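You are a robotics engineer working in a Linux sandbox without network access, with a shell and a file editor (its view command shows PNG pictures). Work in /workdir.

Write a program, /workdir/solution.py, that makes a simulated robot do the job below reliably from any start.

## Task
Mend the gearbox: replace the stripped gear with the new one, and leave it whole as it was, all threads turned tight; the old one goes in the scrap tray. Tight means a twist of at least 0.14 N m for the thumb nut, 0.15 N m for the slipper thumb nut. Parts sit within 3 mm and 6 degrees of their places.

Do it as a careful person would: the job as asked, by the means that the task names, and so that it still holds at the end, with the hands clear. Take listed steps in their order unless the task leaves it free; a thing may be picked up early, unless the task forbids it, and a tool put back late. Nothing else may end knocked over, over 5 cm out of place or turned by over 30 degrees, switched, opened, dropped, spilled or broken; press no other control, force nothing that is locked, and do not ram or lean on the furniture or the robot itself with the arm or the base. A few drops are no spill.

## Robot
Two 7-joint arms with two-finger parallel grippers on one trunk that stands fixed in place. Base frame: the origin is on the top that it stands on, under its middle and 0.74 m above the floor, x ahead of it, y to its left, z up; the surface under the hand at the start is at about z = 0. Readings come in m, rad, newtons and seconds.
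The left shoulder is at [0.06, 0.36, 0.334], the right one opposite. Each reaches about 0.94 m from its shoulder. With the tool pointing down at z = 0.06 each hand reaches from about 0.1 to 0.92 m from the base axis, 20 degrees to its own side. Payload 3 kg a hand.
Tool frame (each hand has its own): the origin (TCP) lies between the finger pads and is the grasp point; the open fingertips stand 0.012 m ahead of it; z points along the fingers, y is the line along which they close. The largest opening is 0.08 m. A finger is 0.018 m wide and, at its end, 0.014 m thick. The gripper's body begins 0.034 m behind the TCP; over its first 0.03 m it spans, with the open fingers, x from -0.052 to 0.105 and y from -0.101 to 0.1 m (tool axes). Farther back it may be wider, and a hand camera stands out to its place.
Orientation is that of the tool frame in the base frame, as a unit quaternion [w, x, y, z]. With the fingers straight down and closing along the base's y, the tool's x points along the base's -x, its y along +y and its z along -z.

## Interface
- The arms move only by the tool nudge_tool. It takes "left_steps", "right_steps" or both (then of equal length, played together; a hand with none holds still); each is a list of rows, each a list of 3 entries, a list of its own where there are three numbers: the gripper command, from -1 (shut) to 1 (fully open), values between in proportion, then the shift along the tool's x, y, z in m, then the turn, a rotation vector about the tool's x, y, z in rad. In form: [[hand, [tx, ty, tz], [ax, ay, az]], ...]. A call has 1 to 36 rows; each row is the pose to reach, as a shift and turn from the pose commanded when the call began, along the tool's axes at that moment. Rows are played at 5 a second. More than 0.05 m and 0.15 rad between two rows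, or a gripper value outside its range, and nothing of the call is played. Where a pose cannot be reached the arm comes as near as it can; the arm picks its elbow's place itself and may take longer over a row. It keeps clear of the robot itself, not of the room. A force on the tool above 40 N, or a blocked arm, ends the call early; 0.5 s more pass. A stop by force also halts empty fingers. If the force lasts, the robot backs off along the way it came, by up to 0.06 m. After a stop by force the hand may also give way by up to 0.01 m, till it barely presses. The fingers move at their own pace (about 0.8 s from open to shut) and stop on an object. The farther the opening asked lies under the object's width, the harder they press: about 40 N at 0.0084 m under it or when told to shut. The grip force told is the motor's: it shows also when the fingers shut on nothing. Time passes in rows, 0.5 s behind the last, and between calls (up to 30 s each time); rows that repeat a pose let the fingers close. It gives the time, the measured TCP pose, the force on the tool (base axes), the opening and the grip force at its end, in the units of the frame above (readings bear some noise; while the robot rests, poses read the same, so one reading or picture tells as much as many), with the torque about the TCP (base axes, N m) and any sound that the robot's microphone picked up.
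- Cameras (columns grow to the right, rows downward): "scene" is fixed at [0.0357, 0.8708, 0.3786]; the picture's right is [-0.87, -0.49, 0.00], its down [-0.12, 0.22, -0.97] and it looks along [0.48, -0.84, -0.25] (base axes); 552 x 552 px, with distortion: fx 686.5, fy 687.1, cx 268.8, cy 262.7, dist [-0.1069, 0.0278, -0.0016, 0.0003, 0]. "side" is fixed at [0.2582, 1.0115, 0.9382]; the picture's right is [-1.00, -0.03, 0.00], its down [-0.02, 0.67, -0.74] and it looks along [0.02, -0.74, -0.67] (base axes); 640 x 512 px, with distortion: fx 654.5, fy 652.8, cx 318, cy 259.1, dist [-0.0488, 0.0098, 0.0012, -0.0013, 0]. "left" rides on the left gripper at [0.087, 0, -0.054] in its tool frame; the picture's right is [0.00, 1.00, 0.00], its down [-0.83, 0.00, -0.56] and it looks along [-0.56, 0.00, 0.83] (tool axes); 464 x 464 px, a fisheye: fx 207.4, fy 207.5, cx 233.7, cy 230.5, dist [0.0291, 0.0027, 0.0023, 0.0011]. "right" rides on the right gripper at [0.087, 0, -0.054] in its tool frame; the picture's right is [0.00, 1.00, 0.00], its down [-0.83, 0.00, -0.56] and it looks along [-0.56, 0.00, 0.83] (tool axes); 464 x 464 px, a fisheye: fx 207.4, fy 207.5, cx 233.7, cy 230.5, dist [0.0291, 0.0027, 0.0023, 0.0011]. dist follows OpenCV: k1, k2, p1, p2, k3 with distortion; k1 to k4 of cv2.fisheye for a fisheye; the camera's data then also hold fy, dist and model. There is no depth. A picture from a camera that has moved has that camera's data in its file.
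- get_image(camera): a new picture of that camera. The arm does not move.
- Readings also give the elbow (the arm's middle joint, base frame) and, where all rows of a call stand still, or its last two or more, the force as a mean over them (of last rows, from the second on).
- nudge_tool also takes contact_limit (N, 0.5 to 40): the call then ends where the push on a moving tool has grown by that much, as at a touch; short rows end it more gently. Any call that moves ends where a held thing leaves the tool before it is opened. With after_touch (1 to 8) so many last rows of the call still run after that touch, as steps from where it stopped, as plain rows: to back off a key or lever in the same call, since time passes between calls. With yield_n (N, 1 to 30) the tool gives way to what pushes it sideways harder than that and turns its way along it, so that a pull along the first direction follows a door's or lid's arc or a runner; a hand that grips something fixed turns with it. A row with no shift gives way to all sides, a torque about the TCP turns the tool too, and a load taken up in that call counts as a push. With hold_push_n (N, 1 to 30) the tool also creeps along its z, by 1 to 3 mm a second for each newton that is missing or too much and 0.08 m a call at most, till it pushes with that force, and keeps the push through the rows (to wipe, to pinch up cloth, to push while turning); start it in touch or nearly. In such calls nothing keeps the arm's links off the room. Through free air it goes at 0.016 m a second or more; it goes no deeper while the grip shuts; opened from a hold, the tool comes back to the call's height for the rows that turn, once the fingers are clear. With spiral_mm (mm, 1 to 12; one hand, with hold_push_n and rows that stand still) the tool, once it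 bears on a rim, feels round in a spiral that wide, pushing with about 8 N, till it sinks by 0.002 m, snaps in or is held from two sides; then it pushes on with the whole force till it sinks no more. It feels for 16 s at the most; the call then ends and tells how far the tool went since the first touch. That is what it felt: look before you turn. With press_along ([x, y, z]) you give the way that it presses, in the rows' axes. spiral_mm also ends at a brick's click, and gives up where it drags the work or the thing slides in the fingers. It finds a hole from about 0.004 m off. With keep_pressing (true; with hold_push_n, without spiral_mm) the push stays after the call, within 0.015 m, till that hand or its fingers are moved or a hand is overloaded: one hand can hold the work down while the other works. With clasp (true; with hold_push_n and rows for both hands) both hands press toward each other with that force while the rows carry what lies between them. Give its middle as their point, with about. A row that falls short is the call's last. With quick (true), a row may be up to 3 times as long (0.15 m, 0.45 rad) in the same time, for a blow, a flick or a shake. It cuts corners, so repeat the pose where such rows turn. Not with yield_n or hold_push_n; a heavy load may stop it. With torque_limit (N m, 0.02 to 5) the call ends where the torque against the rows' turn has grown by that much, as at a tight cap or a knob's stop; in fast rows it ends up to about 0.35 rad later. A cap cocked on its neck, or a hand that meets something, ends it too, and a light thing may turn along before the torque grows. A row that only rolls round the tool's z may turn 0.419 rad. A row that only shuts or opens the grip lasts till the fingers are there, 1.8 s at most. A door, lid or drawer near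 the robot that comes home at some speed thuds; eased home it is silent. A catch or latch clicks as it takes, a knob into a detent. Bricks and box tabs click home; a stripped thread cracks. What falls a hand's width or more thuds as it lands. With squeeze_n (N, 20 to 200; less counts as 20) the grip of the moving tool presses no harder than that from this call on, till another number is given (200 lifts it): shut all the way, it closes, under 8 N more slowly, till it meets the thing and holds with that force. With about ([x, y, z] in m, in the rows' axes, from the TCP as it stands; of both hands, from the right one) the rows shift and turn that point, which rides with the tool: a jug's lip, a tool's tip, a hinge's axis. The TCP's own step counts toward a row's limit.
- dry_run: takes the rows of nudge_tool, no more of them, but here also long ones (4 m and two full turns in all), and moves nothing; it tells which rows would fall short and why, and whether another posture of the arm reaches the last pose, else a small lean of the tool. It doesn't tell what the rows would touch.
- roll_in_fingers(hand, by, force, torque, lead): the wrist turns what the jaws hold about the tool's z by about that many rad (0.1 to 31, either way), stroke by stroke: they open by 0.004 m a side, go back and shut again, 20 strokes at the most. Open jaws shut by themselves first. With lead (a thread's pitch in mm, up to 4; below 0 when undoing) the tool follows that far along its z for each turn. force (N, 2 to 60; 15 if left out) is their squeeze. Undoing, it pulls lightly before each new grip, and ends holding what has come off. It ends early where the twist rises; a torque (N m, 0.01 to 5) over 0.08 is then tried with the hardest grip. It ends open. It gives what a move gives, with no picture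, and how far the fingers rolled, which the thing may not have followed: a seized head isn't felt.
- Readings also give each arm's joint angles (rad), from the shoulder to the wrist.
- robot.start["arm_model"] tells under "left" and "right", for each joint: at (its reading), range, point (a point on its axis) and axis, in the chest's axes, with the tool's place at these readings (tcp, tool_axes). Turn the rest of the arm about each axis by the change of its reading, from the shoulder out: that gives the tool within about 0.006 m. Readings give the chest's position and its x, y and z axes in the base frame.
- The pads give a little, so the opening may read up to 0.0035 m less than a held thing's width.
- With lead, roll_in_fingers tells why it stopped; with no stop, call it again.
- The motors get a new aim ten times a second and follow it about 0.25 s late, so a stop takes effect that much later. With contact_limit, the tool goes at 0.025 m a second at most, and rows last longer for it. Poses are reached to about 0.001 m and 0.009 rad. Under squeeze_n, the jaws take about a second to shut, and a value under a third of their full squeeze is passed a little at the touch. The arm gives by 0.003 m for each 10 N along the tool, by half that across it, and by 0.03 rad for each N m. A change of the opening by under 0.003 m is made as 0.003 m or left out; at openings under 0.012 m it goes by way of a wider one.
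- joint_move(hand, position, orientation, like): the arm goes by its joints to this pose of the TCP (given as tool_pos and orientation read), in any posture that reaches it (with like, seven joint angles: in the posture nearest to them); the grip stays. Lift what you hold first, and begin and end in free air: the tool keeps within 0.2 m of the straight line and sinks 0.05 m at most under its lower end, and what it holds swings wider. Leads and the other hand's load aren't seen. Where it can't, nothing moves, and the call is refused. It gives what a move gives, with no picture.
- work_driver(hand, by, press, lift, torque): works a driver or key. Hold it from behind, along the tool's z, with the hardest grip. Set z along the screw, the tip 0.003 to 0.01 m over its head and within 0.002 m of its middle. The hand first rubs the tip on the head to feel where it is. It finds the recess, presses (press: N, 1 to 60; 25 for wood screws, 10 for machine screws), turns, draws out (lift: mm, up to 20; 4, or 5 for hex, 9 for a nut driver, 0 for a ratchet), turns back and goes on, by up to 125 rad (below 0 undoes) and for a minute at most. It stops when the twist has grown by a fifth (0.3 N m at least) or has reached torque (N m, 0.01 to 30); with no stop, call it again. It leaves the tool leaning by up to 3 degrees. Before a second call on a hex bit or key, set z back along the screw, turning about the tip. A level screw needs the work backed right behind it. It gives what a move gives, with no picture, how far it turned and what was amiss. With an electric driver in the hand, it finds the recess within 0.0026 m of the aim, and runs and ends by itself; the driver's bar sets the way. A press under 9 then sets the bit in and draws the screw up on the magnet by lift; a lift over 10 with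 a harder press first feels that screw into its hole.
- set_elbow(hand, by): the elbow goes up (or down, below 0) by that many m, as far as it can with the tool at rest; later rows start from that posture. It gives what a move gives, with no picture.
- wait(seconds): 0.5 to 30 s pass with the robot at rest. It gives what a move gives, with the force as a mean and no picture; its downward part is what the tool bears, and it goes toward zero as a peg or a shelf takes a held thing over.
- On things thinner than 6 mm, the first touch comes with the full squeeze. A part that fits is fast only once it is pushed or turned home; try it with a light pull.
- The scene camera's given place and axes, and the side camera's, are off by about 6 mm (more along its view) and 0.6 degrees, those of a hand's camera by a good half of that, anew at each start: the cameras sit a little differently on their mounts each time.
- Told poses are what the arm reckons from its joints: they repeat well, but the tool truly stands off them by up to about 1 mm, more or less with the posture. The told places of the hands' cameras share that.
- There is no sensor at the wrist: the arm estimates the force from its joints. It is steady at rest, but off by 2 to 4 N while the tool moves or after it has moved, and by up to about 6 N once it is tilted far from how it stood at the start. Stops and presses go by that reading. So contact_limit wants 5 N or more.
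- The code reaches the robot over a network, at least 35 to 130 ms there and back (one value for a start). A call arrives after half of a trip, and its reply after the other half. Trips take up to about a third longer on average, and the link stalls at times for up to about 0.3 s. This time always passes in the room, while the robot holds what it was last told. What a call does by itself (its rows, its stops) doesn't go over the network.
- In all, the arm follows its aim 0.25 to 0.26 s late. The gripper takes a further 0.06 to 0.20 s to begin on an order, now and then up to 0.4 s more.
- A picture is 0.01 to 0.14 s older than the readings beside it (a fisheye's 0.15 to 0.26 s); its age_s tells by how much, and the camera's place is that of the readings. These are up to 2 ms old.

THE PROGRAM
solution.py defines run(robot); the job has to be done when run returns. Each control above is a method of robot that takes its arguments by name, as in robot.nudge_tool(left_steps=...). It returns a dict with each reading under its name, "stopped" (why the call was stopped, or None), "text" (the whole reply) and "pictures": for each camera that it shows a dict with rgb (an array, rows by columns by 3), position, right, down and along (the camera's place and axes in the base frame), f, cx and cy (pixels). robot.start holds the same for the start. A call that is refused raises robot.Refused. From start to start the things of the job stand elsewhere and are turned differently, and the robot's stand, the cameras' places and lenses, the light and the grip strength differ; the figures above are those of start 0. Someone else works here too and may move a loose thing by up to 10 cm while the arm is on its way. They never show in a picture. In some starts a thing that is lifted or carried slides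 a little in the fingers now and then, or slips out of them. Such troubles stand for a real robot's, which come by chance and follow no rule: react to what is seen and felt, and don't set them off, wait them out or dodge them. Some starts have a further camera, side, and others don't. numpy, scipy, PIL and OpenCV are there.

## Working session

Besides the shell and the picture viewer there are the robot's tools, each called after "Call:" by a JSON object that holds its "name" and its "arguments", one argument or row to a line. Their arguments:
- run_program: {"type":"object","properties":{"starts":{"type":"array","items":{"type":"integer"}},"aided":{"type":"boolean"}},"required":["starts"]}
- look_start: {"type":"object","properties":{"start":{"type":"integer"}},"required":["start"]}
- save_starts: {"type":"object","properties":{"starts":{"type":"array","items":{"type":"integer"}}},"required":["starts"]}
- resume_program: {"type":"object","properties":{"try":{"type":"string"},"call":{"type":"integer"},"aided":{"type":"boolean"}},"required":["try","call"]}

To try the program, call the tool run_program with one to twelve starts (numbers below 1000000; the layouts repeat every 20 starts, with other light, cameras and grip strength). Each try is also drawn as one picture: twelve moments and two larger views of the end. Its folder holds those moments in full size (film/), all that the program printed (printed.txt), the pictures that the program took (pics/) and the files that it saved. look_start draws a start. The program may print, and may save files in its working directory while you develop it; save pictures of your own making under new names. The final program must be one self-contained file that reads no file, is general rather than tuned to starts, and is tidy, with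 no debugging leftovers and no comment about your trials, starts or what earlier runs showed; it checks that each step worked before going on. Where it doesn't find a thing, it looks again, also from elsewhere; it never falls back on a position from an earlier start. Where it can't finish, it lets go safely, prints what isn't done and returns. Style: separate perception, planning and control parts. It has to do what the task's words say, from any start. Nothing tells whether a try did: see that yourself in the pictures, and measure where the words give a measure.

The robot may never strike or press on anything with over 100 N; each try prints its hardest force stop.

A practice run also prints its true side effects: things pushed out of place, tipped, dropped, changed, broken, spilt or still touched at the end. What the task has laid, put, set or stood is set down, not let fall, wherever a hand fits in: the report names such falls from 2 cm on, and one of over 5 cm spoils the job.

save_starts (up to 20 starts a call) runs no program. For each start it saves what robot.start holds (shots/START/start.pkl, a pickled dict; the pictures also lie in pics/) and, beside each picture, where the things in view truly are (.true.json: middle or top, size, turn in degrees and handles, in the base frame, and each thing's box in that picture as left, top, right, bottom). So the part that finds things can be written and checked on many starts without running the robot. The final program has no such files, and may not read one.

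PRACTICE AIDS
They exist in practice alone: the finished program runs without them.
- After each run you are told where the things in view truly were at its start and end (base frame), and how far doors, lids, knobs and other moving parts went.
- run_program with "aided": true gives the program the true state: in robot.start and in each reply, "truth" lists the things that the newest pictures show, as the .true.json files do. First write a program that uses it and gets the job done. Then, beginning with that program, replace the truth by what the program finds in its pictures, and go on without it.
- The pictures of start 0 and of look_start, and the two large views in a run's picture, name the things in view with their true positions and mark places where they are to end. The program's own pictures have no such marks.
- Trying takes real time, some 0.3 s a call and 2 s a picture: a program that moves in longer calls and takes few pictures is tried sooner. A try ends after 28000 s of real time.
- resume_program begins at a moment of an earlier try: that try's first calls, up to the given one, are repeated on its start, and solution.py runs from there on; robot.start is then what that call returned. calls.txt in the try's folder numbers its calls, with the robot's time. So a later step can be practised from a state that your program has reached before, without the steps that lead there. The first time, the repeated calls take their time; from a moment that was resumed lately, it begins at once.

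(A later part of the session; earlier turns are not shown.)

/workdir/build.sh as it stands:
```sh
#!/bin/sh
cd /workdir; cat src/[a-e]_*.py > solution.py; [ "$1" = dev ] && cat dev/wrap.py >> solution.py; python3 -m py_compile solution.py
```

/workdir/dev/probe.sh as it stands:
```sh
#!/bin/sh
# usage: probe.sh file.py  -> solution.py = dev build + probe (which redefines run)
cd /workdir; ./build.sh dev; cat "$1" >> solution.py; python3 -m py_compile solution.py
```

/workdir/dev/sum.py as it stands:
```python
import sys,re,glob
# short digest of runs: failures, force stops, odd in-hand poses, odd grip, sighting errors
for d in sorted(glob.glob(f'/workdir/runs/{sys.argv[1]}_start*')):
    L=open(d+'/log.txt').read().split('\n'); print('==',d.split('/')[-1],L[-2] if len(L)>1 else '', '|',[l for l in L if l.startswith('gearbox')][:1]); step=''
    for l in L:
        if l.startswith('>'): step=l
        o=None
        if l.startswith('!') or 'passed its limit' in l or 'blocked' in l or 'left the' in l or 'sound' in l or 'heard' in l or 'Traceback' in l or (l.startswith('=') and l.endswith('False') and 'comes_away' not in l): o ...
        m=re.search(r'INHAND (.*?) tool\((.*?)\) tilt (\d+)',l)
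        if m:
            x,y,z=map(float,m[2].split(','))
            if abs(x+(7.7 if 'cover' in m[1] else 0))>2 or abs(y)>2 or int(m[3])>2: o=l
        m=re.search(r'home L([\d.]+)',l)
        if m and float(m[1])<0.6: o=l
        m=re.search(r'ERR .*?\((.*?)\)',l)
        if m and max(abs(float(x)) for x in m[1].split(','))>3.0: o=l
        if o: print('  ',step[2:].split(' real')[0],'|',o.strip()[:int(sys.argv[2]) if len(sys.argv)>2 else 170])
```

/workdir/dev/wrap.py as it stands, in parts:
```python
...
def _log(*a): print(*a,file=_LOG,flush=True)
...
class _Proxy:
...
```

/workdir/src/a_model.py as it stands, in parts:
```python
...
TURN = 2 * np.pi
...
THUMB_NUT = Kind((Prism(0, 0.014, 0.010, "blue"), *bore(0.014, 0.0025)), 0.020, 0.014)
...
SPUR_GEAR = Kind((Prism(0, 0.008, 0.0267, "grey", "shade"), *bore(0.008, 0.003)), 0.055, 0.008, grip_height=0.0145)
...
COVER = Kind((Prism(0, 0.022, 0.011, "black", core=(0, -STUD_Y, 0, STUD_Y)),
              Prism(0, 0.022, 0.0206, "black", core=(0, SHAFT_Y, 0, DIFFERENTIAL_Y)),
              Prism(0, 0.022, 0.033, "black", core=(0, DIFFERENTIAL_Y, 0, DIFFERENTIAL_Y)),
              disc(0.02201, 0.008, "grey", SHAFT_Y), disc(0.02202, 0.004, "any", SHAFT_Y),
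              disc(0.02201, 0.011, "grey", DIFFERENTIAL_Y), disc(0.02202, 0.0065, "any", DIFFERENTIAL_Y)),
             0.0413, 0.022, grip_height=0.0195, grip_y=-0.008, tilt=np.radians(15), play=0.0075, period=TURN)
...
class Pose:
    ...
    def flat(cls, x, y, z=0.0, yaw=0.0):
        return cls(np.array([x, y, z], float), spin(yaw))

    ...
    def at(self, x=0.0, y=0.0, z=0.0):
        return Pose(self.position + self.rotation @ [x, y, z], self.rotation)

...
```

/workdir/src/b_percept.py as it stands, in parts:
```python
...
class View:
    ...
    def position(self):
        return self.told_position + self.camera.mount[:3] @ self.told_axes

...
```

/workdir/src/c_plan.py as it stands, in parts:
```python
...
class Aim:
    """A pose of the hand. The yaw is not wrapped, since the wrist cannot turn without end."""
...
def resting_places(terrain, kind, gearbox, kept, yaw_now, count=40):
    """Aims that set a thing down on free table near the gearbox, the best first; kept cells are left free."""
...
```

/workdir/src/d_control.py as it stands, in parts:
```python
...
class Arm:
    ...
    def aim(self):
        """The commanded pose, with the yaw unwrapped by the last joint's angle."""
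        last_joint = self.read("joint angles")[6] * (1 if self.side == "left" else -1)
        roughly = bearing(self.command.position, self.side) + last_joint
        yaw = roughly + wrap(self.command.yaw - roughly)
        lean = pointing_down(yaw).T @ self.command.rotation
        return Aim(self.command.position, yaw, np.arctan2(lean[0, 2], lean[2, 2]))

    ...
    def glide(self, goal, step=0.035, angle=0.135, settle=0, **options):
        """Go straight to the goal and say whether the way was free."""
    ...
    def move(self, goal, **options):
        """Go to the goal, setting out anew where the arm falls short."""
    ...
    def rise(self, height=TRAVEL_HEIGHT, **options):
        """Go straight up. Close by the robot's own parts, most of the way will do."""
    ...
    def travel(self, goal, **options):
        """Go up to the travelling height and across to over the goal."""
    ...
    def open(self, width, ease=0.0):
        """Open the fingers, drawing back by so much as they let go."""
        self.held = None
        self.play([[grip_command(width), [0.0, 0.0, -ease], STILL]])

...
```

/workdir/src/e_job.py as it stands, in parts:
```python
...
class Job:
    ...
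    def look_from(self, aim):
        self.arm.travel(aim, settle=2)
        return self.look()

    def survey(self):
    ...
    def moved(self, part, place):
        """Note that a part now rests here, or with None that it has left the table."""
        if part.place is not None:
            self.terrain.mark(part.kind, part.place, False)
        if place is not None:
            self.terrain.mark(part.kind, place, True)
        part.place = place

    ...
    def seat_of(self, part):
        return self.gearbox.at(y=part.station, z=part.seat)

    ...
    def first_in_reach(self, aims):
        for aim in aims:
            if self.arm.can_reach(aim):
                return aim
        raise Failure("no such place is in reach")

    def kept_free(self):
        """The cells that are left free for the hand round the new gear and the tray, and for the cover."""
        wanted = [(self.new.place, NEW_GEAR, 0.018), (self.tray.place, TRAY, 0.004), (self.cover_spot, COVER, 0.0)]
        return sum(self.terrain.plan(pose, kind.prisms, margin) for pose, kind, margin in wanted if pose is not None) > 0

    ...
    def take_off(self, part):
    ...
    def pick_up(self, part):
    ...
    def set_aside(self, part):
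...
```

View /workdir/t1.png

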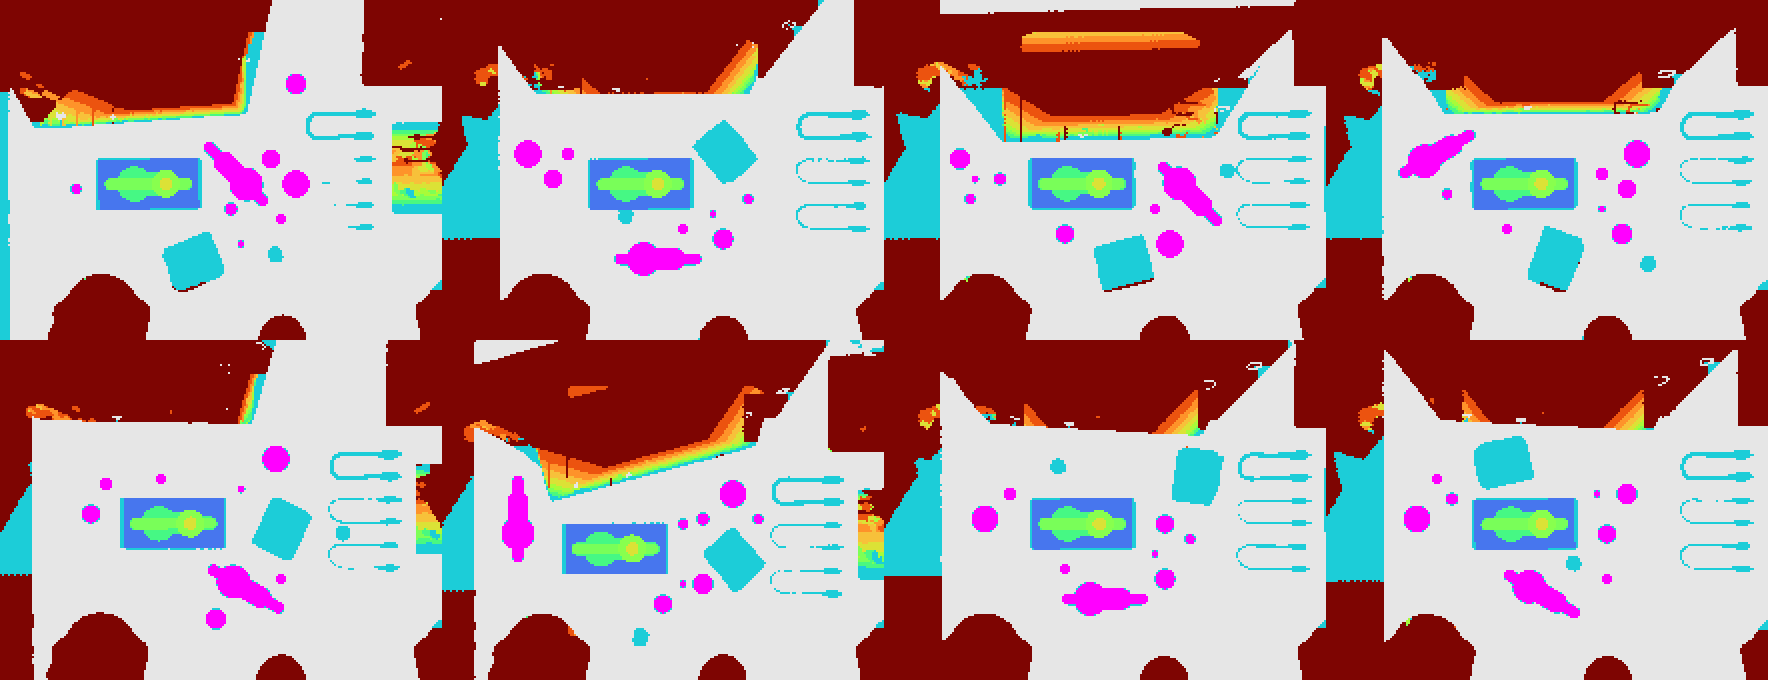

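Call:
{"name": "run_program", "arguments": {
  "starts": [6,8,12,13],
  "aided": true
}}

```text
start 6: the program ran to its end; ended at 899 s after 478 calls; force stops 0; side effects: none; picture: runs/021_start6/film.png
truly, at the start (base frame, m): differential gear middle [0.31, 0.194, 0.034], turned -90.0 degrees; new gear middle [0.193, -0.02, 0.009], turned 63.0 degrees; gear cover middle [0.31, 0.165, 0.037], turned -90.0 degrees; slipper spur gear middle [0.31, 0.131, 0.062], turned -90.0 degrees; pressure plate middle [0.31, 0.131, 0.071], turned -90.0 degrees; slipper spring middle [0.31, 0.131, 0.083], turned -90.0 degrees; thumb nut middle [0.31, 0.24, 0.055], turned -90.0 degrees; thumb nut middle [0.31, 0.09, 0.055], turned -90.0 degrees; slipper thumb nut middle [0.31, 0.131, 0.097], turned -90.0 degrees; scrap tray top [0.313, -0.042, 0.004], turned 115.0 degrees; gearbox leaflet middle [0.581, 0.098, 0.133], turned -94.0 degrees; red lead middle [0.425, -0.194, 0.003]; scrap tray middle [0.313, -0.042, 0.011], turned 115.0 degrees; orange t-shirt middle [0.601, 0.59, 0.039], its own corners (two of the hem, then the upper outer ends) [[0.682, 0.585, 0.006], [0.606, 0.567, 0.005], [0.585, 0.688, 0.005], [0.662, 0.517, 0.007]], the middle of its top edge [0.511, 0.643, 0.005], 17% lying open; laundry tub middle [0.61, 0.6, 0.045], turned -90.0 degrees; red plug middle [0.447, -0.27, 0.006], turned -179.0 degrees
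truly, at the end (base frame, m): differential gear middle [0.31, 0.194, 0.034], turned -90.0 degrees; new gear middle [0.31, 0.154, 0.031], turned 108.0 degrees; gear cover middle [0.31, 0.165, 0.037], turned -90.0 degrees; slipper spur gear middle [0.31, 0.131, 0.062], turned -95.0 degrees; pressure plate middle [0.31, 0.131, 0.071], turned -89.0 degrees; slipper spring middle [0.31, 0.13, 0.083], turned -105.0 degrees; thumb nut middle [0.31, 0.24, 0.055], turned -56.0 degrees; thumb nut middle [0.31, 0.09, 0.055], turned -59.0 degrees; slipper thumb nut middle [0.31, 0.131, 0.097], turned 104.0 degrees; stripped gear middle [0.313, -0.042, 0.013], turned -135.0 degrees; scrap tray top [0.313, -0.042, 0.004], turned 115.0 degrees; scrap tray middle [0.313, -0.042, 0.011], turned 115.0 degrees; gearbox leaflet middle [0.581, 0.098, 0.133], turned -94.0 degrees; black lead middle [0.335, -0.194, 0.003]; white lead middle [0.245, -0.194, 0.003]; red lead middle [0.425, -0.194, 0.003]
The gearbox is mended and the stripped gear is in the scrap tray.

start 8: the program ran to its end; ended at 914 s after 496 calls; force stops 0; side effects: none; picture: runs/021_start8/film.png
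truly, at the start (base frame, m): differential gear middle [0.26, 0.244, 0.034], turned -90.0 degrees; new gear middle [0.089, 0.166, 0.009], turned -137.0 degrees; gear cover middle [0.26, 0.215, 0.037], turned -90.0 degrees; slipper spur gear middle [0.26, 0.181, 0.062], turned -90.0 degrees; pressure plate middle [0.26, 0.181, 0.071], turned -90.0 degrees; slipper spring middle [0.26, 0.181, 0.083], turned -90.0 degrees; thumb nut middle [0.26, 0.29, 0.055], turned -90.0 degrees; thumb nut middle [0.26, 0.14, 0.055], turned -90.0 degrees; slipper thumb nut middle [0.26, 0.181, 0.097], turned -90.0 degrees; scrap tray top [0.239, -0.023, 0.004], turned 41.0 degrees; gearbox leaflet middle [0.502, 0.165, 0.133], turned -75.0 degrees; orange t-shirt middle [0.551, 0.64, 0.039], its own corners (two of the hem, then the upper outer ends) [[0.631, 0.636, 0.006], [0.556, 0.617, 0.005], [0.534, 0.739, 0.005], [0.612, 0.567, 0.007]], the middle of its top edge [0.461, 0.693, 0.005], 17% lying open; laundry tub middle [0.56, 0.65, 0.045], turned -90.0 degrees; red lead middle [0.375, -0.144, 0.003]
truly, at the end (base frame, m): differential gear middle [0.26, 0.244, 0.034], turned -90.0 degrees; new gear middle [0.26, 0.204, 0.031], turned -136.0 degrees; gear cover middle [0.26, 0.215, 0.037], turned -90.0 degrees; slipper spur gear middle [0.26, 0.181, 0.062], turned -106.0 degrees; pressure plate middle [0.26, 0.181, 0.071], turned 104.0 degrees; slipper spring middle [0.261, 0.18, 0.083], turned -88.0 degrees; thumb nut middle [0.26, 0.29, 0.055], turned 137.0 degrees; thumb nut middle [0.26, 0.14, 0.055], turned -87.0 degrees; slipper thumb nut middle [0.26, 0.181, 0.097], turned 132.0 degrees; stripped gear middle [0.241, -0.021, 0.013], turned -70.0 degrees; scrap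 tray top [0.239, -0.023, 0.004], turned 41.0 degrees; gearbox leaflet middle [0.502, 0.165, 0.133], turned -75.0 degrees; scrap tray middle [0.239, -0.023, 0.011], turned 41.0 degrees; black lead middle [0.285, -0.144, 0.003]; white lead middle [0.195, -0.144, 0.003]; red lead middle [0.375, -0.144, 0.003]
The gearbox is mended and the stripped gear is in the scrap tray.

start 12: the program ran to its end; ended at 1019 s after 532 calls; force stops 0; side effects: none; picture: runs/021_start12/film.png
truly, at the start (base frame, m): differential gear middle [0.31, 0.194, 0.034], turned -90.0 degrees; new gear middle [0.234, 0.068, 0.009], turned 153.0 degrees; gear cover middle [0.31, 0.165, 0.037], turned -90.0 degrees; slipper spur gear middle [0.31, 0.131, 0.062], turned -90.0 degrees; pressure plate middle [0.31, 0.131, 0.071], turned -90.0 degrees; slipper spring middle [0.31, 0.131, 0.083], turned -90.0 degrees; thumb nut middle [0.31, 0.24, 0.055], turned -90.0 degrees; thumb nut middle [0.31, 0.09, 0.055], turned -90.0 degrees; slipper thumb nut middle [0.31, 0.131, 0.097], turned -90.0 degrees; scrap tray top [0.431, 0.205, 0.004], turned 103.0 degrees; orange t-shirt middle [0.601, 0.59, 0.039], its own corners (two of the hem, then the upper outer ends) [[0.681, 0.586, 0.006], [0.606, 0.567, 0.005], [0.584, 0.689, 0.005], [0.662, 0.517, 0.007]], the middle of its top edge [0.511, 0.643, 0.005], 17% lying open; gearbox leaflet middle [0.604, 0.115, 0.133], turned -93.0 degrees; laundry tub middle [0.61, 0.6, 0.045], turned -90.0 degrees; scrap tray middle [0.431, 0.205, 0.011], turned 103.0 degrees
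truly, at the end (base frame, m): differential gear middle [0.31, 0.194, 0.034], turned -90.0 degrees; new gear middle [0.31, 0.154, 0.031], turned 63.0 degrees; gear cover middle [0.31, 0.165, 0.037], turned -90.0 degrees; slipper spur gear middle [0.31, 0.131, 0.062], turned -90.0 degrees; pressure plate middle [0.31, 0.131, 0.071], turned -90.0 degrees; slipper spring middle [0.31, 0.129, 0.083], turned -90.0 degrees; thumb nut middle [0.31, 0.24, 0.055], turned -171.0 degrees; thumb nut middle [0.31, 0.09, 0.055], turned -14.0 degrees; slipper thumb nut middle [0.31, 0.131, 0.097], turned 96.0 degrees; stripped gear middle [0.432, 0.203, 0.013], turned 33.0 degrees; scrap tray top [0.431, 0.205, 0.004], turned 103.0 degrees; scrap tray middle [0.431, 0.205, 0.011], turned 103.0 degrees; gearbox leaflet middle [0.604, 0.115, 0.133], turned -93.0 degrees; black lead middle [0.335, -0.194, 0.003]; white lead middle [0.245, -0.194, 0.003]; red lead middle [0.425, -0.194, 0.003]
The gearbox is mended and the stripped gear is in the scrap tray.

start 13: the program ran to its end; ended at 898 s after 475 calls; force stops 0; side effects: none; picture: runs/021_start13/film.png
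truly, at the start (base frame, m): differential gear middle [0.31, 0.194, 0.034], turned -90.0 degrees; new gear middle [0.241, -0.114, 0.009], turned 14.0 degrees; gear cover middle [0.31, 0.165, 0.037], turned -90.0 degrees; inner slipper plate middle [0.31, 0.131, 0.053], turned -90.0 degrees; slipper spur gear middle [0.31, 0.131, 0.062], turned -90.0 degrees; pressure plate middle [0.31, 0.131, 0.071], turned -90.0 degrees; slipper spring middle [0.31, 0.131, 0.083], turned -90.0 degrees; thumb nut middle [0.31, 0.24, 0.055], turned -90.0 degrees; thumb nut middle [0.31, 0.09, 0.055], turned -90.0 degrees; slipper thumb nut middle [0.31, 0.131, 0.097], turned -90.0 degrees; scrap tray top [0.452, -0.047, 0.004], turned -88.0 degrees; gearbox leaflet middle [0.614, 0.152, 0.133], turned -89.0 degrees; orange t-shirt middle [0.601, 0.59, 0.039], its own corners (two of the hem, then the upper outer ends) [[0.681, 0.586, 0.006], [0.606, 0.567, 0.005], [0.584, 0.689, 0.005], [0.662, 0.517, 0.007]], the middle of its top edge [0.511, 0.643, 0.005], 17% lying open; laundry tub middle [0.61, 0.6, 0.045], turned -90.0 degrees; scrap tray middle [0.452, -0.047, 0.011], turned -88.0 degrees; red lead middle [0.425, -0.194, 0.003]
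truly, at the end (base frame, m): differential gear middle [0.31, 0.194, 0.034], turned -90.0 degrees; new gear middle [0.31, 0.154, 0.031], turned -15.0 degrees; gear cover middle [0.31, 0.165, 0.037], turned -90.0 degrees; inner slipper plate middle [0.31, 0.131, 0.053], turned 90.0 degrees; slipper spur gear middle [0.31, 0.131, 0.062], turned -90.0 degrees; pressure plate middle [0.31, 0.131, 0.071], turned -91.0 degrees; slipper spring middle [0.31, 0.13, 0.083], turned -90.0 degrees; thumb nut middle [0.31, 0.24, 0.055], turned -17.0 degrees; thumb nut middle [0.31, 0.09, 0.055], turned -61.0 degrees; slipper thumb nut middle [0.31, 0.131, 0.097], turned 108.0 degrees; stripped gear middle [0.453, -0.047, 0.013], turned -18.0 degrees; scrap tray top [0.452, -0.047, 0.004], turned -88.0 degrees; scrap tray middle [0.452, -0.047, 0.011], turned -88.0 degrees; gearbox leaflet middle [0.614, 0.152, 0.133], turned -89.0 degrees; black lead middle [0.335, -0.194, 0.003]; white lead middle [0.245, -0.194, 0.003]
The gearbox is mended and the stripped gear is in the scrap tray.
```

```bash
cd /workdir && python3 dev/sum.py 021 | awk 'length>0' | cut -c1-230 | head -90
```

```text
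== 021_start12 END t1019 real1789 | ['gearbox (309.9,164.2,0.0) 0.15241513613992586 mount (-3.4,0.3,-11.1,2.9,-13.9,-0.2)']
   take_off inner slipper plate t169 | 109 t177.6 r 15 (310.1,130.3,113.5) y90 F [0.1, 1.2, 0.2] Tz 0.05 op 0.0 g 33.7 c STOP row 13 : the held thing left the tool
   take_off inner slipper plate t169 | !  take_off inner slipper plate Slipped the fingers do not hold the part
   recover inner slipper plate t178 | sight (229.3,69.2,0.0) y-0.0 L0.28 A1.00 T1.00 S1.00 ERR new gear (-4.7,1.2,-4.0) tilt 0 yaw 153.0
   recover inner slipper plate t178 | = spot inner slipper plate False
   recover inner slipper plate t178 | = spot inner slipper plate False
   recover inner slipper plate t178 | sight (229.7,64.4,0.0) y-0.0 L0.27 A1.00 T1.00 S1.00 ERR new gear (-4.3,-3.6,-4.0) tilt 0 yaw 153.0
   recover inner slipper plate t178 | = spot inner slipper plate False
   recover inner slipper plate t178 | sight (228.6,69.3,0.0) y-0.0 L0.27 A1.00 T1.00 S1.00 ERR new gear (-5.4,1.3,-4.0) tilt 0 yaw 153.0
   recover inner slipper plate t178 | = spot inner slipper plate False
   recover inner slipper plate t178 | = spot inner slipper plate False
   recover inner slipper plate t178 | sight (228.6,63.7,0.0) y-0.0 L0.28 A0.99 T1.00 S1.00 ERR new gear (-5.4,-4.3,-4.0) tilt 0 yaw 153.0
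   recover inner slipper plate t178 | sight (330.4,7.9,0.0) y-0.0 L0.26 A1.00 T1.00 S1.00 ERR slipper thumb nut (-0.6,-3.1,-2.0) tilt 0 yaw -5.0
   recover inner slipper plate t178 | = spot inner slipper plate False
   pick_up spur gear t822 | !  pick_up spur gear Blocked the right hand did not get to [0.32  0.35  0.014]
   fit slipper spring t893 | 476 pic  INHAND slipper spring tool(-2.3,-0.3,8.4) tilt 0 yaw -91.0
== 021_start13 END t898 real1670 | ['gearbox (310.6,165.7,0.0) 0.25960555572221716 mount (-1.9,1.5,1.7,-2.6,-6.0,0.7)']
== 021_start6 END t899 real1663 | ['gearbox (310.0,164.9,0.0) 0.08595820866766905 mount (4.7,0.9,3.8,6.5,-5.6,1.7)']
== 021_start8 END t914 real1697 | ['gearbox (260.1,215.3,0.0) 0.0112108494738029 mount (-5.3,2.3,2.5,2.9,-2.3,2.4)']
   fit slipper spring t796 | home L0.44 A1.00 S1.00
```

```bash
cd /workdir && mkdir -p keep && cp -r src keep/src_021 && cat src/[a-e]_*.py > keep/solution_021.py; grep -n "screw_down slipper" -A70 runs/021_start12/log.txt | cut -c1-170 | head -64; grep -n "pick_up spur gear t822" -A24 runs/021_start12/log.txt | cut -c1-190
```

```text
560:> screw_down slipper thumb nut t936 real1657
561-  497 t936.9 r 1 (309.8,130.1,111.2) y-112 F [1.1, 0.5, 2.6] Tz 0.15 op 22.4 g 42.8 s  
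562-  498 t940.6 r 11 (309.9,130.5,110.4) y-2 F [-0.5, 1.0, 3.7] Tz -0.04 op 22.4 g 42.9 h  
563-  499 t941.7 r 2 (309.9,130.5,110.4) y-2 F [2.0, 5.8, -7.9] Tz -0.06 op 22.4 g 43.2   
564-  500 t942.5 r 1 (309.9,130.5,110.4) y-2 F [0.3, 1.9, 0.8] Tz -0.06 op 22.4 g 43.8   
565-= comes_away  False
566-  501 t949.1 r 24 (309.7,130.3,109.3) y-2 F [-0.3, 1.5, 0.7] Tz -0.02 op 23.2 g 33.7 s  
567-  502 t955.8 r 24 (309.8,130.5,108.5) y-2 F [-0.5, 0.9, 1.3] Tz -0.04 op 23.2 g 33.3 s  
568-  503 t962.2 r 24 (309.6,130.5,108.1) y-2 F [-0.7, 0.5, 1.3] Tz 0.1 op 22.4 g 33.9 s  
569-  504 t968.7 r 24 (309.7,130.3,107.1) y-2 F [-0.7, 2.7, 1.0] Tz -0.08 op 23.2 g 33.8 s  
570-  505 t975.1 r 24 (309.6,130.5,106.3) y-2 F [-0.4, 3.8, -0.8] Tz 0.1 op 23.2 g 34.0 s  
571-  506 t981.7 r 24 (309.6,130.6,106.0) y-2 F [-0.3, 2.8, -0.6] Tz 0.07 op 22.4 g 32.4 s  
572-  507 t985.0 r 12 (309.6,130.3,105.8) y-109 F [-0.3, 2.6, 0.9] Tz 0.01 op 33.4 g 0.0   
573-  508 t985.9 r 1 (309.5,130.4,105.9) y-110 F [-0.4, 2.2, 0.1] Tz 0.04 op 33.4 g 0.1   
574-  509 t987.1 r 1 (309.7,130.3,106.0) y-110 F [-0.2, 1.9, 0.3] Tz 0.07 op 23.2 g 34.0 s  
575-  510 t989.9 r 11 (310.1,130.4,105.3) y0 F [-0.6, 0.9, 0.4] Tz 0.19 op 23.2 g 34.0 t  
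576-  511 t993.2 r 12 (310.0,129.7,105.3) y-109 F [-0.6, 0.8, 0.3] Tz 0.08 op 34.2 g 0.0   
577-  512 t994.0 r 1 (309.9,130.2,105.7) y-110 F [-0.8, 1.2, 0.1] Tz 0.07 op 34.2 g 0.1   
578-  513 t995.2 r 1 (309.8,130.2,105.6) y-110 F [-1.3, 0.6, 0.5] Tz 0.04 op 22.8 g 33.4 s  
579-  514 t998.1 r 11 (310.0,130.9,105.4) y68 F [-0.7, 1.2, 1.0] Tz 0.03 op 22.8 g 32.6 t STOP row 10 : the torque grew by the amount asked 
580-  515 t1000.8 r 9 (309.8,130.6,105.5) y-109 F [-0.1, 1.1, 0.7] Tz 0.09 op 33.8 g 0.0   
581-  516 t1001.6 r 1 (309.8,130.6,105.5) y-110 F [0.3, 1.5, 0.8] Tz -0.05 op 33.8 g 0.1   
582-  517 t1003.0 r 1 (309.7,130.4,105.7) y-110 F [-1.4, 3.4, 0.8] Tz 0.0 op 22.4 g 33.7 s  
583-  518 t1004.1 r 11 (309.1,129.9,105.6) y-123 F [-2.4, -1.5, 2.3] Tz 0.09 op 22.8 g 34.1 t STOP row 2 : the torque grew by the amount asked 
584-  519 t1005.9 r 2 (310.2,130.3,105.5) y-109 F [0.3, 1.0, -0.6] Tz -0.01 op 33.8 g 0.0   
585-  520 t1006.7 r 1 (309.9,130.3,106.5) y-110 F [0.0, 0.9, -1.0] Tz 0.06 op 33.8 g 0.0   
586-  521 t1008.2 r 1 (309.6,130.4,106.5) y-110 F [0.2, 0.8, -0.2] Tz 0.03 op 23.2 g 33.0 s  
587-  522 t1009.3 r 11 (309.7,130.4,106.2) y-133 F [-0.8, -0.7, 0.4] Tz 0.06 op 22.8 g 31.0 t STOP row 3 : the torque grew by the amount asked 
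588-  523 t1010.5 r 1 (309.7,130.4,106.2) y-133 F [-0.1, 0.4, -0.2] Tz 0.01 op 39.5 g 0.1   
589-  524 t1011.8 r 3 (309.6,130.1,134.5) y-133 F [-0.3, 1.6, -0.6] Tz 0.05 op 39.5 g 0.1   
590-  525 pic 
591-    home L0.91 A1.00 S1.00
592-= shows_home slipper thumb nut True
593-> inspect  t1012 real1779
594-  527 t1014.9 r 10 (309.5,194.3,135.3) y90 F [1.1, 0.8, -0.2] Tz 0.09 op 39.5 g 0.0 q  
595-  528 pic 
596-  530 t1017.7 r 8 (310.4,134.5,135.1) y0 F [0.3, 1.8, 1.1] Tz -0.02 op 39.5 g 0.0 q  
597-  531 pic 
598-    home L0.92 A1.00 S1.00
599-= shows_home slipper thumb nut True
600-    home L0.85 A1.00 S1.00
601-= shows_home thumb nut by the differential True
602-    home L0.92 A1.00 S1.00
603-= shows_home thumb nut by the slipper True
604-> stand_clear  t1018 real1788
605-  532 t1019.3 r 3 (310.9,134.5,220.0) y0 F [-1.0, 1.2, -0.3] Tz 0.02 op 39.5 g 0.0   
606-gearbox (309.9,164.2,0.0) 0.15241513613992586 mount (-3.4,0.3,-11.1,2.9,-13.9,-0.2)
607-END t1019 real1789
458:> pick_up spur gear t822 real1440
459-  414 t824.0 r 4 (320.7,350.3,135.1) y120 F [-0.5, -0.2, 1.0] Tz 0.25 op 70.7 g 0.0 q  
460-  415 t825.5 r 4 (320.0,350.0,99.4) y120 F [0.5, 0.2, 0.3] Tz -0.05 op 70.7 g 0.1   
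461-  416 pic 
462-    sight (319.8,350.1,0.0) y30.0 L1.00 A1.00 T1.00 S1.00 ERR slipper spur gear (-0.2,-0.9,0.0) tilt 0 yaw -61.0
463-= spot spur gear True
464-  417 t827.4 r 3 (320.2,350.6,28.4) y120 F [-0.4, 0.5, 1.7] Tz 0.21 op 70.7 g 0.0   
465-  418 t828.6 r 3 (321.3,351.5,19.0) y120 F [-2.2, -1.8, 7.6] Tz 0.16 op 70.7 g 0.1 c  
466-  419 t829.5 r 1 (321.2,351.6,19.0) y120 F [0.3, 1.5, 12.1] Tz 0.16 op 71.1 g 0.8 c  
467-  420 t830.4 r 1 (321.1,351.6,18.9) y120 F [1.2, 0.2, 19.7] Tz 0.15 op 71.1 g 1.9 c  
468-  421 t831.2 r 1 (321.1,351.4,18.8) y120 F [2.5, -0.9, 25.7] Tz 0.09 op 71.1 g 1.3 c  
469-!  pick_up spur gear Blocked the right hand did not get to [0.32  0.35  0.014]
470-> recover spur gear t831 real1456
471-  422 t832.1 r 1 (321.1,351.4,18.7) y120 F [2.5, -0.8, 25.6] Tz 0.07 op 71.1 g 1.5   
472-  423 t833.5 r 4 (320.2,348.7,117.8) y120 F [-0.5, 0.0, 0.0] Tz -0.3 op 70.7 g 0.0   
473-  424 t834.3 r 1 (322.0,351.7,134.9) y120 F [-0.4, 0.0, -0.4] Tz -0.09 op 70.7 g 0.1   
474-> pick_up spur gear t834 real1461
475-  427 t835.6 r 1 (320.4,350.4,134.7) y120 F [0.4, 0.5, -0.2] Tz 0.05 op 70.7 g 0.1 q  
476-  428 t836.9 r 3 (319.4,349.7,100.0) y120 F [-0.4, 1.1, 0.5] Tz 0.02 op 70.7 g 0.1   
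477-  429 pic 
478-    sight (182.5,460.9,0.0) y30.0 L0.00 A1.00 T0.00 S0.00
479-    sight (373.9,374.1,0.0) y-0.0 L1.00 A1.00 T1.00 S1.00 ERR slipper spur gear (-0.1,-0.9,0.0) tilt 0 yaw -61.0
480-    sight (94.2,336.0,0.0) y-0.0 L0.99 A0.35 T0.35 S1.00
481-    sight (64.7,307.4,0.0) y-0.0 L0.99 A0.24 T0.23 S1.00
482-    sight (24.7,352.4,0.0) y-0.0 L0.98 A0.00 T0.00 S1.00
```

View /workdir/runs/021_start12/film.png

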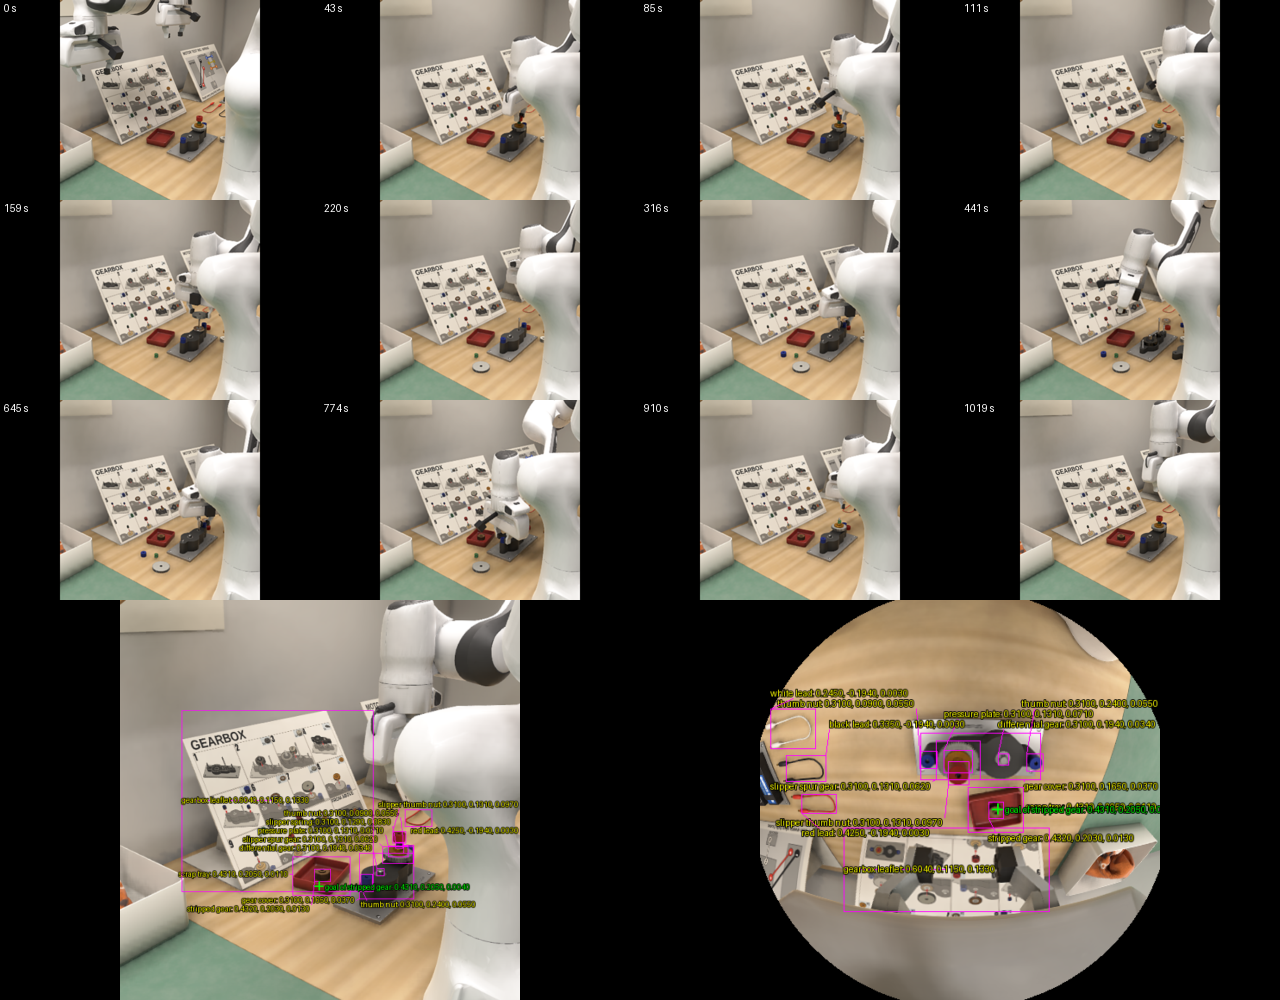

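```bash
cd /workdir && cat > dev/p3.py <<'E'

def run(robot):
    R=_Proxy(robot); J=Job(R); A=J.arm
    rng=np.random.default_rng(int(abs(robot.start['left_tool_pos'][0])*1e4))
    TN={'spur gear':'slipper spur gear','thumb nut by the differential':'thumb nut','thumb nut by the slipper':'thumb nut'}
    known={}
    def truth_of(part,near,T):
        c=[t for t in T if t['name']==TN.get(part.name,part.name) and 'tilt' in t]
        if part.kind is THUMB_NUT:
            o=[p for p in J.stack if p.kind is THUMB_NUT and p is not part][0]
            op=J.seat_of(o).at(z=.007).position if o.home else np.array(known[o.name]['centre']) if o.name in known else np.zeros(3)
            c=[t for t in c if np.linalg.norm(t['centre']-op)>0.004]
        return min(c,key=lambda t:np.linalg.norm(np.array(t['centre'])[:2]-near[:2]),default=None)
    def shoot(part,how):
        here=A.aim.position.copy(); A.grip=1.0; ns=[]; T=[]
        A.move(Aim(A.aim.position,A.aim.yaw,0.0),step=0.06,angle=0.3,quick=True)
        yaws=[0,85,170,250]; yaws=yaws[::-1] if A.aim.yaw>2.2 else yaws
        for y in yaws:
            a=Aim(np.array([*here[:2],0.14]),np.radians(y))
            try: J.look_from(a); ns.append(_ST['n']); T+=_ST['truth']
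            except Blocked: pass
        t=truth_of(part,here,T); known[part.name]=t or dict(centre=[0,0,0],tilt=99,yaw=0)
        _log('DROP',repr(dict(part=part.name,how=how,at=here.round(3).tolist(),pics=ns,truth=t,home=[p.name for p in J.stack+[J.old] if p.home])))
        part.place=None
        if t and t['tilt']<3 and abs(t['centre'][2]-part.kind.height/2)<0.002: J.moved(part,Pose.flat(*t['centre'][:2],0,np.radians(t['yaw']+90)))
    def drop_at(part,xy,how,z=0.135):
        A.move(Aim(np.array([*xy,z]),A.aim.yaw+rng.uniform(-.2,.2)*(0.3<A.aim.yaw<4),A.aim.tilt)); A.open(0.08); shoot(part,how)
    def toss(part):
        a=J.first_in_reach([a for a in resting_places(J.terrain,SPUR_GEAR,J.gearbox,J.kept_free(),3.9) if a.position[1]<J.gearbox.position[1]-0.08] or [Aim(np.array([.25,0,.02]),3.9)])
        A.travel(Aim(np.array([*a.position[:2],0.16]),3.9))
        A.glide(Aim(np.array([*a.position[:2],0.15]),3.9,np.radians(rng.uniform(75,125)))); _log('tilt',np.degrees(A.aim.tilt)); A.open(0.08); A.rise(0.17); shoot(part,'toss')
    def free():
        try: A.open(0.06); A.rise()
        except Failure: pass
    J.survey()
    for part in J.stack+[J.old]:
        try:
            J.take_off(part)
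            if part.kind is COVER and rng.random()<0.5: J.set_aside(part); known[part.name]=dict(centre=[0,0,0]); continue
            ang=rng.uniform(0,TURN); d=rng.uniform(0.006,0.07) if part.kind is not COVER else 0.1
            if part.kind is COVER: ang=rng.uniform(3.3,4.7)
            drop_at(part,A.aim.position[:2]+d*np.array([np.cos(ang),np.sin(ang)]),'near')
        except Failure as e: _log('FAIL',e); free()
    for rnd in range(2):
        for part in [J.new]+J.stack[:7]+[J.old]:
            if part.place is None or _ST['t']>1050: continue
            try:
                J.pick_up(part)
                if rnd==0 and rng.random()<0.5:
                    drop_at(part,J.gearbox.position[:2]+[rng.choice([-1,1])*rng.uniform(0.035,0.06),rng.uniform(-0.11,0.05)],'plate')
                else: toss(part)
            except Failure as e: _log('FAIL',e); free()
    _log('END t%.0f real%.0f'%(_ST['t'],_tm.time()-_T0))
E
dev/probe.sh dev/p3.py
```

```text
(no output)
```

Call:
{"name": "run_program", "arguments": {
  "starts": [0,3,7,11],
  "aided": true
}}

```text
start 0: the program ran to its end; ended at 437 s after 289 calls; force stops 1, the hardest at 40 N; side effects: none; picture: runs/022_start0/film.png
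truly, at the start (base frame, m): differential gear middle [0.31, 0.194, 0.034], turned -90.0 degrees; new gear middle [0.335, 0.323, 0.009], turned 172.0 degrees; gear cover middle [0.31, 0.165, 0.037], turned -90.0 degrees; inner slipper plate middle [0.31, 0.131, 0.053], turned -90.0 degrees; slipper spur gear middle [0.31, 0.131, 0.062], turned -90.0 degrees; pressure plate middle [0.31, 0.131, 0.071], turned -90.0 degrees; slipper spring middle [0.31, 0.131, 0.083], turned -90.0 degrees; thumb nut middle [0.31, 0.24, 0.055], turned -90.0 degrees; thumb nut middle [0.31, 0.09, 0.055], turned -90.0 degrees; slipper thumb nut middle [0.31, 0.131, 0.097], turned -90.0 degrees; scrap tray top [0.359, -0.05, 0.004], turned 129.0 degrees; gearbox leaflet middle [0.594, 0.205, 0.133], turned -85.0 degrees; orange t-shirt middle [0.601, 0.59, 0.039], its own corners (two of the hem, then the upper outer ends) [[0.681, 0.586, 0.006], [0.606, 0.567, 0.005], [0.584, 0.689, 0.005], [0.662, 0.517, 0.007]], the middle of its top edge [0.511, 0.643, 0.005], 17% lying open; laundry tub middle [0.61, 0.6, 0.045], turned -90.0 degrees; scrap tray middle [0.359, -0.05, 0.011], turned 129.0 degrees; red lead middle [0.425, -0.194, 0.003]
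truly, at the end (base frame, m): differential gear middle [0.31, 0.194, 0.034], turned -90.0 degrees; new gear middle [0.251, 0.117, 0.023], turned 175.0 degrees; gear cover middle [0.31, 0.165, 0.037], turned -90.0 degrees; inner slipper plate middle [0.274, 0.175, 0.027], turned -58.0 degrees; slipper spur gear middle [0.244, 0.131, 0.009], turned -85.0 degrees; pressure plate middle [0.436, 0.249, 0.005], turned 2.0 degrees; slipper spring middle [0.374, 0.162, 0.007], turned -72.0 degrees; thumb nut middle [0.344, 0.28, 0.01], turned -23.0 degrees; thumb nut middle [0.328, 0.041, 0.007], turned -66.0 degrees; slipper thumb nut middle [0.163, -0.432, 0.012], turned 89.0 degrees; scrap tray top [0.361, -0.053, 0.004], turned 127.0 degrees; scrap tray middle [0.361, -0.053, 0.011], turned 127.0 degrees; black lead middle [0.335, -0.194, 0.003]; white lead middle [0.245, -0.194, 0.003]; red lead middle [0.425, -0.194, 0.003]; gearbox leaflet middle [0.594, 0.205, 0.133], turned -85.0 degrees

start 3: the program ran to its end; ended at 477 s after 331 calls; force stops 0; side effects: gb worn was dropped, not set down; pressed on ply bench with the arm or base; picture: runs/022_start3/film.png
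truly, at the start (base frame, m): differential gear middle [0.31, 0.194, 0.034], turned -90.0 degrees; new gear middle [0.248, 0.193, 0.009], turned -81.0 degrees; gear cover middle [0.31, 0.165, 0.037], turned -90.0 degrees; inner slipper plate middle [0.31, 0.131, 0.053], turned -90.0 degrees; slipper spur gear middle [0.31, 0.131, 0.062], turned -90.0 degrees; pressure plate middle [0.31, 0.131, 0.071], turned -90.0 degrees; slipper spring middle [0.31, 0.131, 0.083], turned -90.0 degrees; thumb nut middle [0.31, 0.24, 0.055], turned -90.0 degrees; thumb nut middle [0.31, 0.09, 0.055], turned -90.0 degrees; slipper thumb nut middle [0.31, 0.131, 0.097], turned -90.0 degrees; scrap tray top [0.373, -0.002, 0.004], turned 39.0 degrees; gearbox leaflet middle [0.586, 0.159, 0.133], turned -90.0 degrees; scrap tray middle [0.373, -0.002, 0.011], turned 39.0 degrees; orange t-shirt middle [0.601, 0.59, 0.039], its own corners (two of the hem, then the upper outer ends) [[0.681, 0.586, 0.006], [0.606, 0.567, 0.005], [0.584, 0.689, 0.005], [0.662, 0.517, 0.007]], the middle of its top edge [0.511, 0.643, 0.005], 17% lying open; laundry tub middle [0.61, 0.6, 0.045], turned -90.0 degrees; red lead middle [0.425, -0.194, 0.003]
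truly, at the end (base frame, m): differential gear middle [0.31, 0.194, 0.034], turned -90.0 degrees; new gear middle [0.292, 0.034, 0.009], turned 107.0 degrees; gear cover middle [0.22, 0.0, 0.011], turned -75.0 degrees; inner slipper plate middle [0.361, 0.12, 0.013], turned -92.0 degrees; slipper spur gear middle [0.233, 0.132, 0.009], turned -81.0 degrees; pressure plate middle [0.207, 0.164, 0.005], turned -95.0 degrees; slipper spring middle [0.378, 0.126, 0.007], turned -83.0 degrees; thumb nut middle [0.197, 0.016, 0.029], turned 18.0 degrees; thumb nut middle [0.333, 0.097, 0.018], turned -176.0 degrees; slipper thumb nut middle [0.344, 0.075, 0.02], turned 151.0 degrees; stripped gear middle [0.268, 0.101, 0.017], turned -85.0 degrees; scrap tray top [0.373, -0.002, 0.004], turned 39.0 degrees; scrap tray middle [0.373, -0.002, 0.011], turned 39.0 degrees; gearbox leaflet middle [0.586, 0.159, 0.133], turned -90.0 degrees; black lead middle [0.335, -0.194, 0.003]; red lead middle [0.425, -0.194, 0.003]

start 7: the program ran to its end; ended at 496 s after 324 calls; force stops 0; side effects: gb worn was dropped, not set down; picture: runs/022_start7/film.png
truly, at the start (base frame, m): differential gear middle [0.31, 0.244, 0.034], turned -90.0 degrees; new gear middle [0.291, -0.124, 0.009], turned -76.0 degrees; gear cover middle [0.31, 0.215, 0.037], turned -90.0 degrees; inner slipper plate middle [0.31, 0.181, 0.053], turned -90.0 degrees; slipper spur gear middle [0.31, 0.181, 0.062], turned -90.0 degrees; pressure plate middle [0.31, 0.181, 0.071], turned -90.0 degrees; slipper spring middle [0.31, 0.181, 0.083], turned -90.0 degrees; thumb nut middle [0.31, 0.29, 0.055], turned -90.0 degrees; thumb nut middle [0.31, 0.14, 0.055], turned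 -90.0 degrees; slipper thumb nut middle [0.31, 0.181, 0.097], turned -90.0 degrees; scrap tray top [0.301, 0.0, 0.004], turned -25.0 degrees; orange t-shirt middle [0.601, 0.64, 0.039], its own corners (two of the hem, then the upper outer ends) [[0.681, 0.636, 0.006], [0.606, 0.617, 0.005], [0.584, 0.739, 0.005], [0.662, 0.567, 0.007]], the middle of its top edge [0.511, 0.693, 0.005], 17% lying open; laundry tub middle [0.61, 0.65, 0.045], turned -90.0 degrees; gearbox leaflet middle [0.609, 0.267, 0.133], turned -91.0 degrees; red lead middle [0.425, -0.144, 0.003]
truly, at the end (base frame, m): differential gear middle [0.31, 0.244, 0.034], turned -90.0 degrees; new gear middle [0.489, 0.092, 0.014], turned -51.0 degrees; gear cover middle [0.188, 0.109, 0.011], turned -104.0 degrees; inner slipper plate middle [0.494, 0.148, 0.02], turned -1.0 degrees; slipper spur gear middle [0.395, 0.141, 0.004], turned -126.0 degrees; pressure plate middle [0.107, 0.254, 0.005], turned 7.0 degrees; slipper spring middle [0.172, 0.123, 0.029], turned -106.0 degrees; thumb nut middle [0.362, 0.403, 0.01], turned -25.0 degrees; thumb nut middle [0.301, 0.112, 0.015], turned -59.0 degrees; slipper thumb nut middle [0.244, 0.14, 0.007], turned -127.0 degrees; stripped gear middle [0.271, 0.174, 0.017], turned -170.0 degrees; scrap tray top [0.301, 0.0, 0.004], turned -25.0 degrees; scrap tray middle [0.301, 0.0, 0.011], turned -25.0 degrees; white lead middle [0.245, -0.144, 0.003]; black lead middle [0.335, -0.144, 0.003]; gearbox leaflet middle [0.609, 0.267, 0.133], turned -91.0 degrees

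start 11: the program ran to its end; ended at 565 s after 399 calls; force stops 0; side effects: gb worn was dropped, not set down; picture: runs/022_start11/film.png
truly, at the start (base frame, m): differential gear middle [0.31, 0.194, 0.034], turned -90.0 degrees; new gear middle [0.424, 0.211, 0.009], turned 83.0 degrees; gear cover middle [0.31, 0.165, 0.037], turned -90.0 degrees; slipper spur gear middle [0.31, 0.131, 0.062], turned -90.0 degrees; pressure plate middle [0.31, 0.131, 0.071], turned -90.0 degrees; slipper spring middle [0.31, 0.131, 0.083], turned -90.0 degrees; thumb nut middle [0.31, 0.24, 0.055], turned -90.0 degrees; thumb nut middle [0.31, 0.09, 0.055], turned -90.0 degrees; slipper thumb nut middle [0.31, 0.131, 0.097], turned -90.0 degrees; scrap tray top [0.403, -0.061, 0.004], turned 172.0 degrees; gearbox leaflet middle [0.595, 0.132, 0.133], turned -93.0 degrees; scrap tray middle [0.403, -0.061, 0.011], turned 172.0 degrees; orange t-shirt middle [0.601, 0.59, 0.039], its own corners (two of the hem, then the upper outer ends) [[0.681, 0.586, 0.006], [0.606, 0.567, 0.005], [0.584, 0.689, 0.005], [0.662, 0.517, 0.007]], the middle of its top edge [0.511, 0.643, 0.005], 17% lying open; red lead middle [0.425, -0.194, 0.003]; laundry tub middle [0.61, 0.6, 0.045], turned -90.0 degrees; black lead middle [0.335, -0.194, 0.003]
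truly, at the end (base frame, m): differential gear middle [0.31, 0.194, 0.034], turned -90.0 degrees; new gear middle [0.081, 0.197, 0.009], turned -9.0 degrees; gear cover middle [0.217, 0.045, 0.011], turned -58.0 degrees; inner slipper plate middle [0.247, 0.138, 0.006], turned -90.0 degrees; slipper spur gear middle [0.303, -0.106, 0.004], turned 130.0 degrees; pressure plate middle [0.236, 0.108, 0.011], turned 160.0 degrees; slipper spring middle [0.393, 0.025, 0.007], turned 49.0 degrees; thumb nut middle [0.094, 0.17, 0.01], turned -154.0 degrees; thumb nut middle [0.278, 0.046, 0.01], turned -2.0 degrees; slipper thumb nut middle [0.351, 0.13, 0.02], turned -62.0 degrees; stripped gear middle [0.254, 0.152, 0.021], turned 75.0 degrees; scrap tray top [0.403, -0.061, 0.004], turned 172.0 degrees; scrap tray middle [0.403, -0.061, 0.011], turned 172.0 degrees; gearbox leaflet middle [0.595, 0.132, 0.133], turned -93.0 degrees; white lead middle [0.245, -0.194, 0.003]; black lead middle [0.335, -0.194, 0.003]
```

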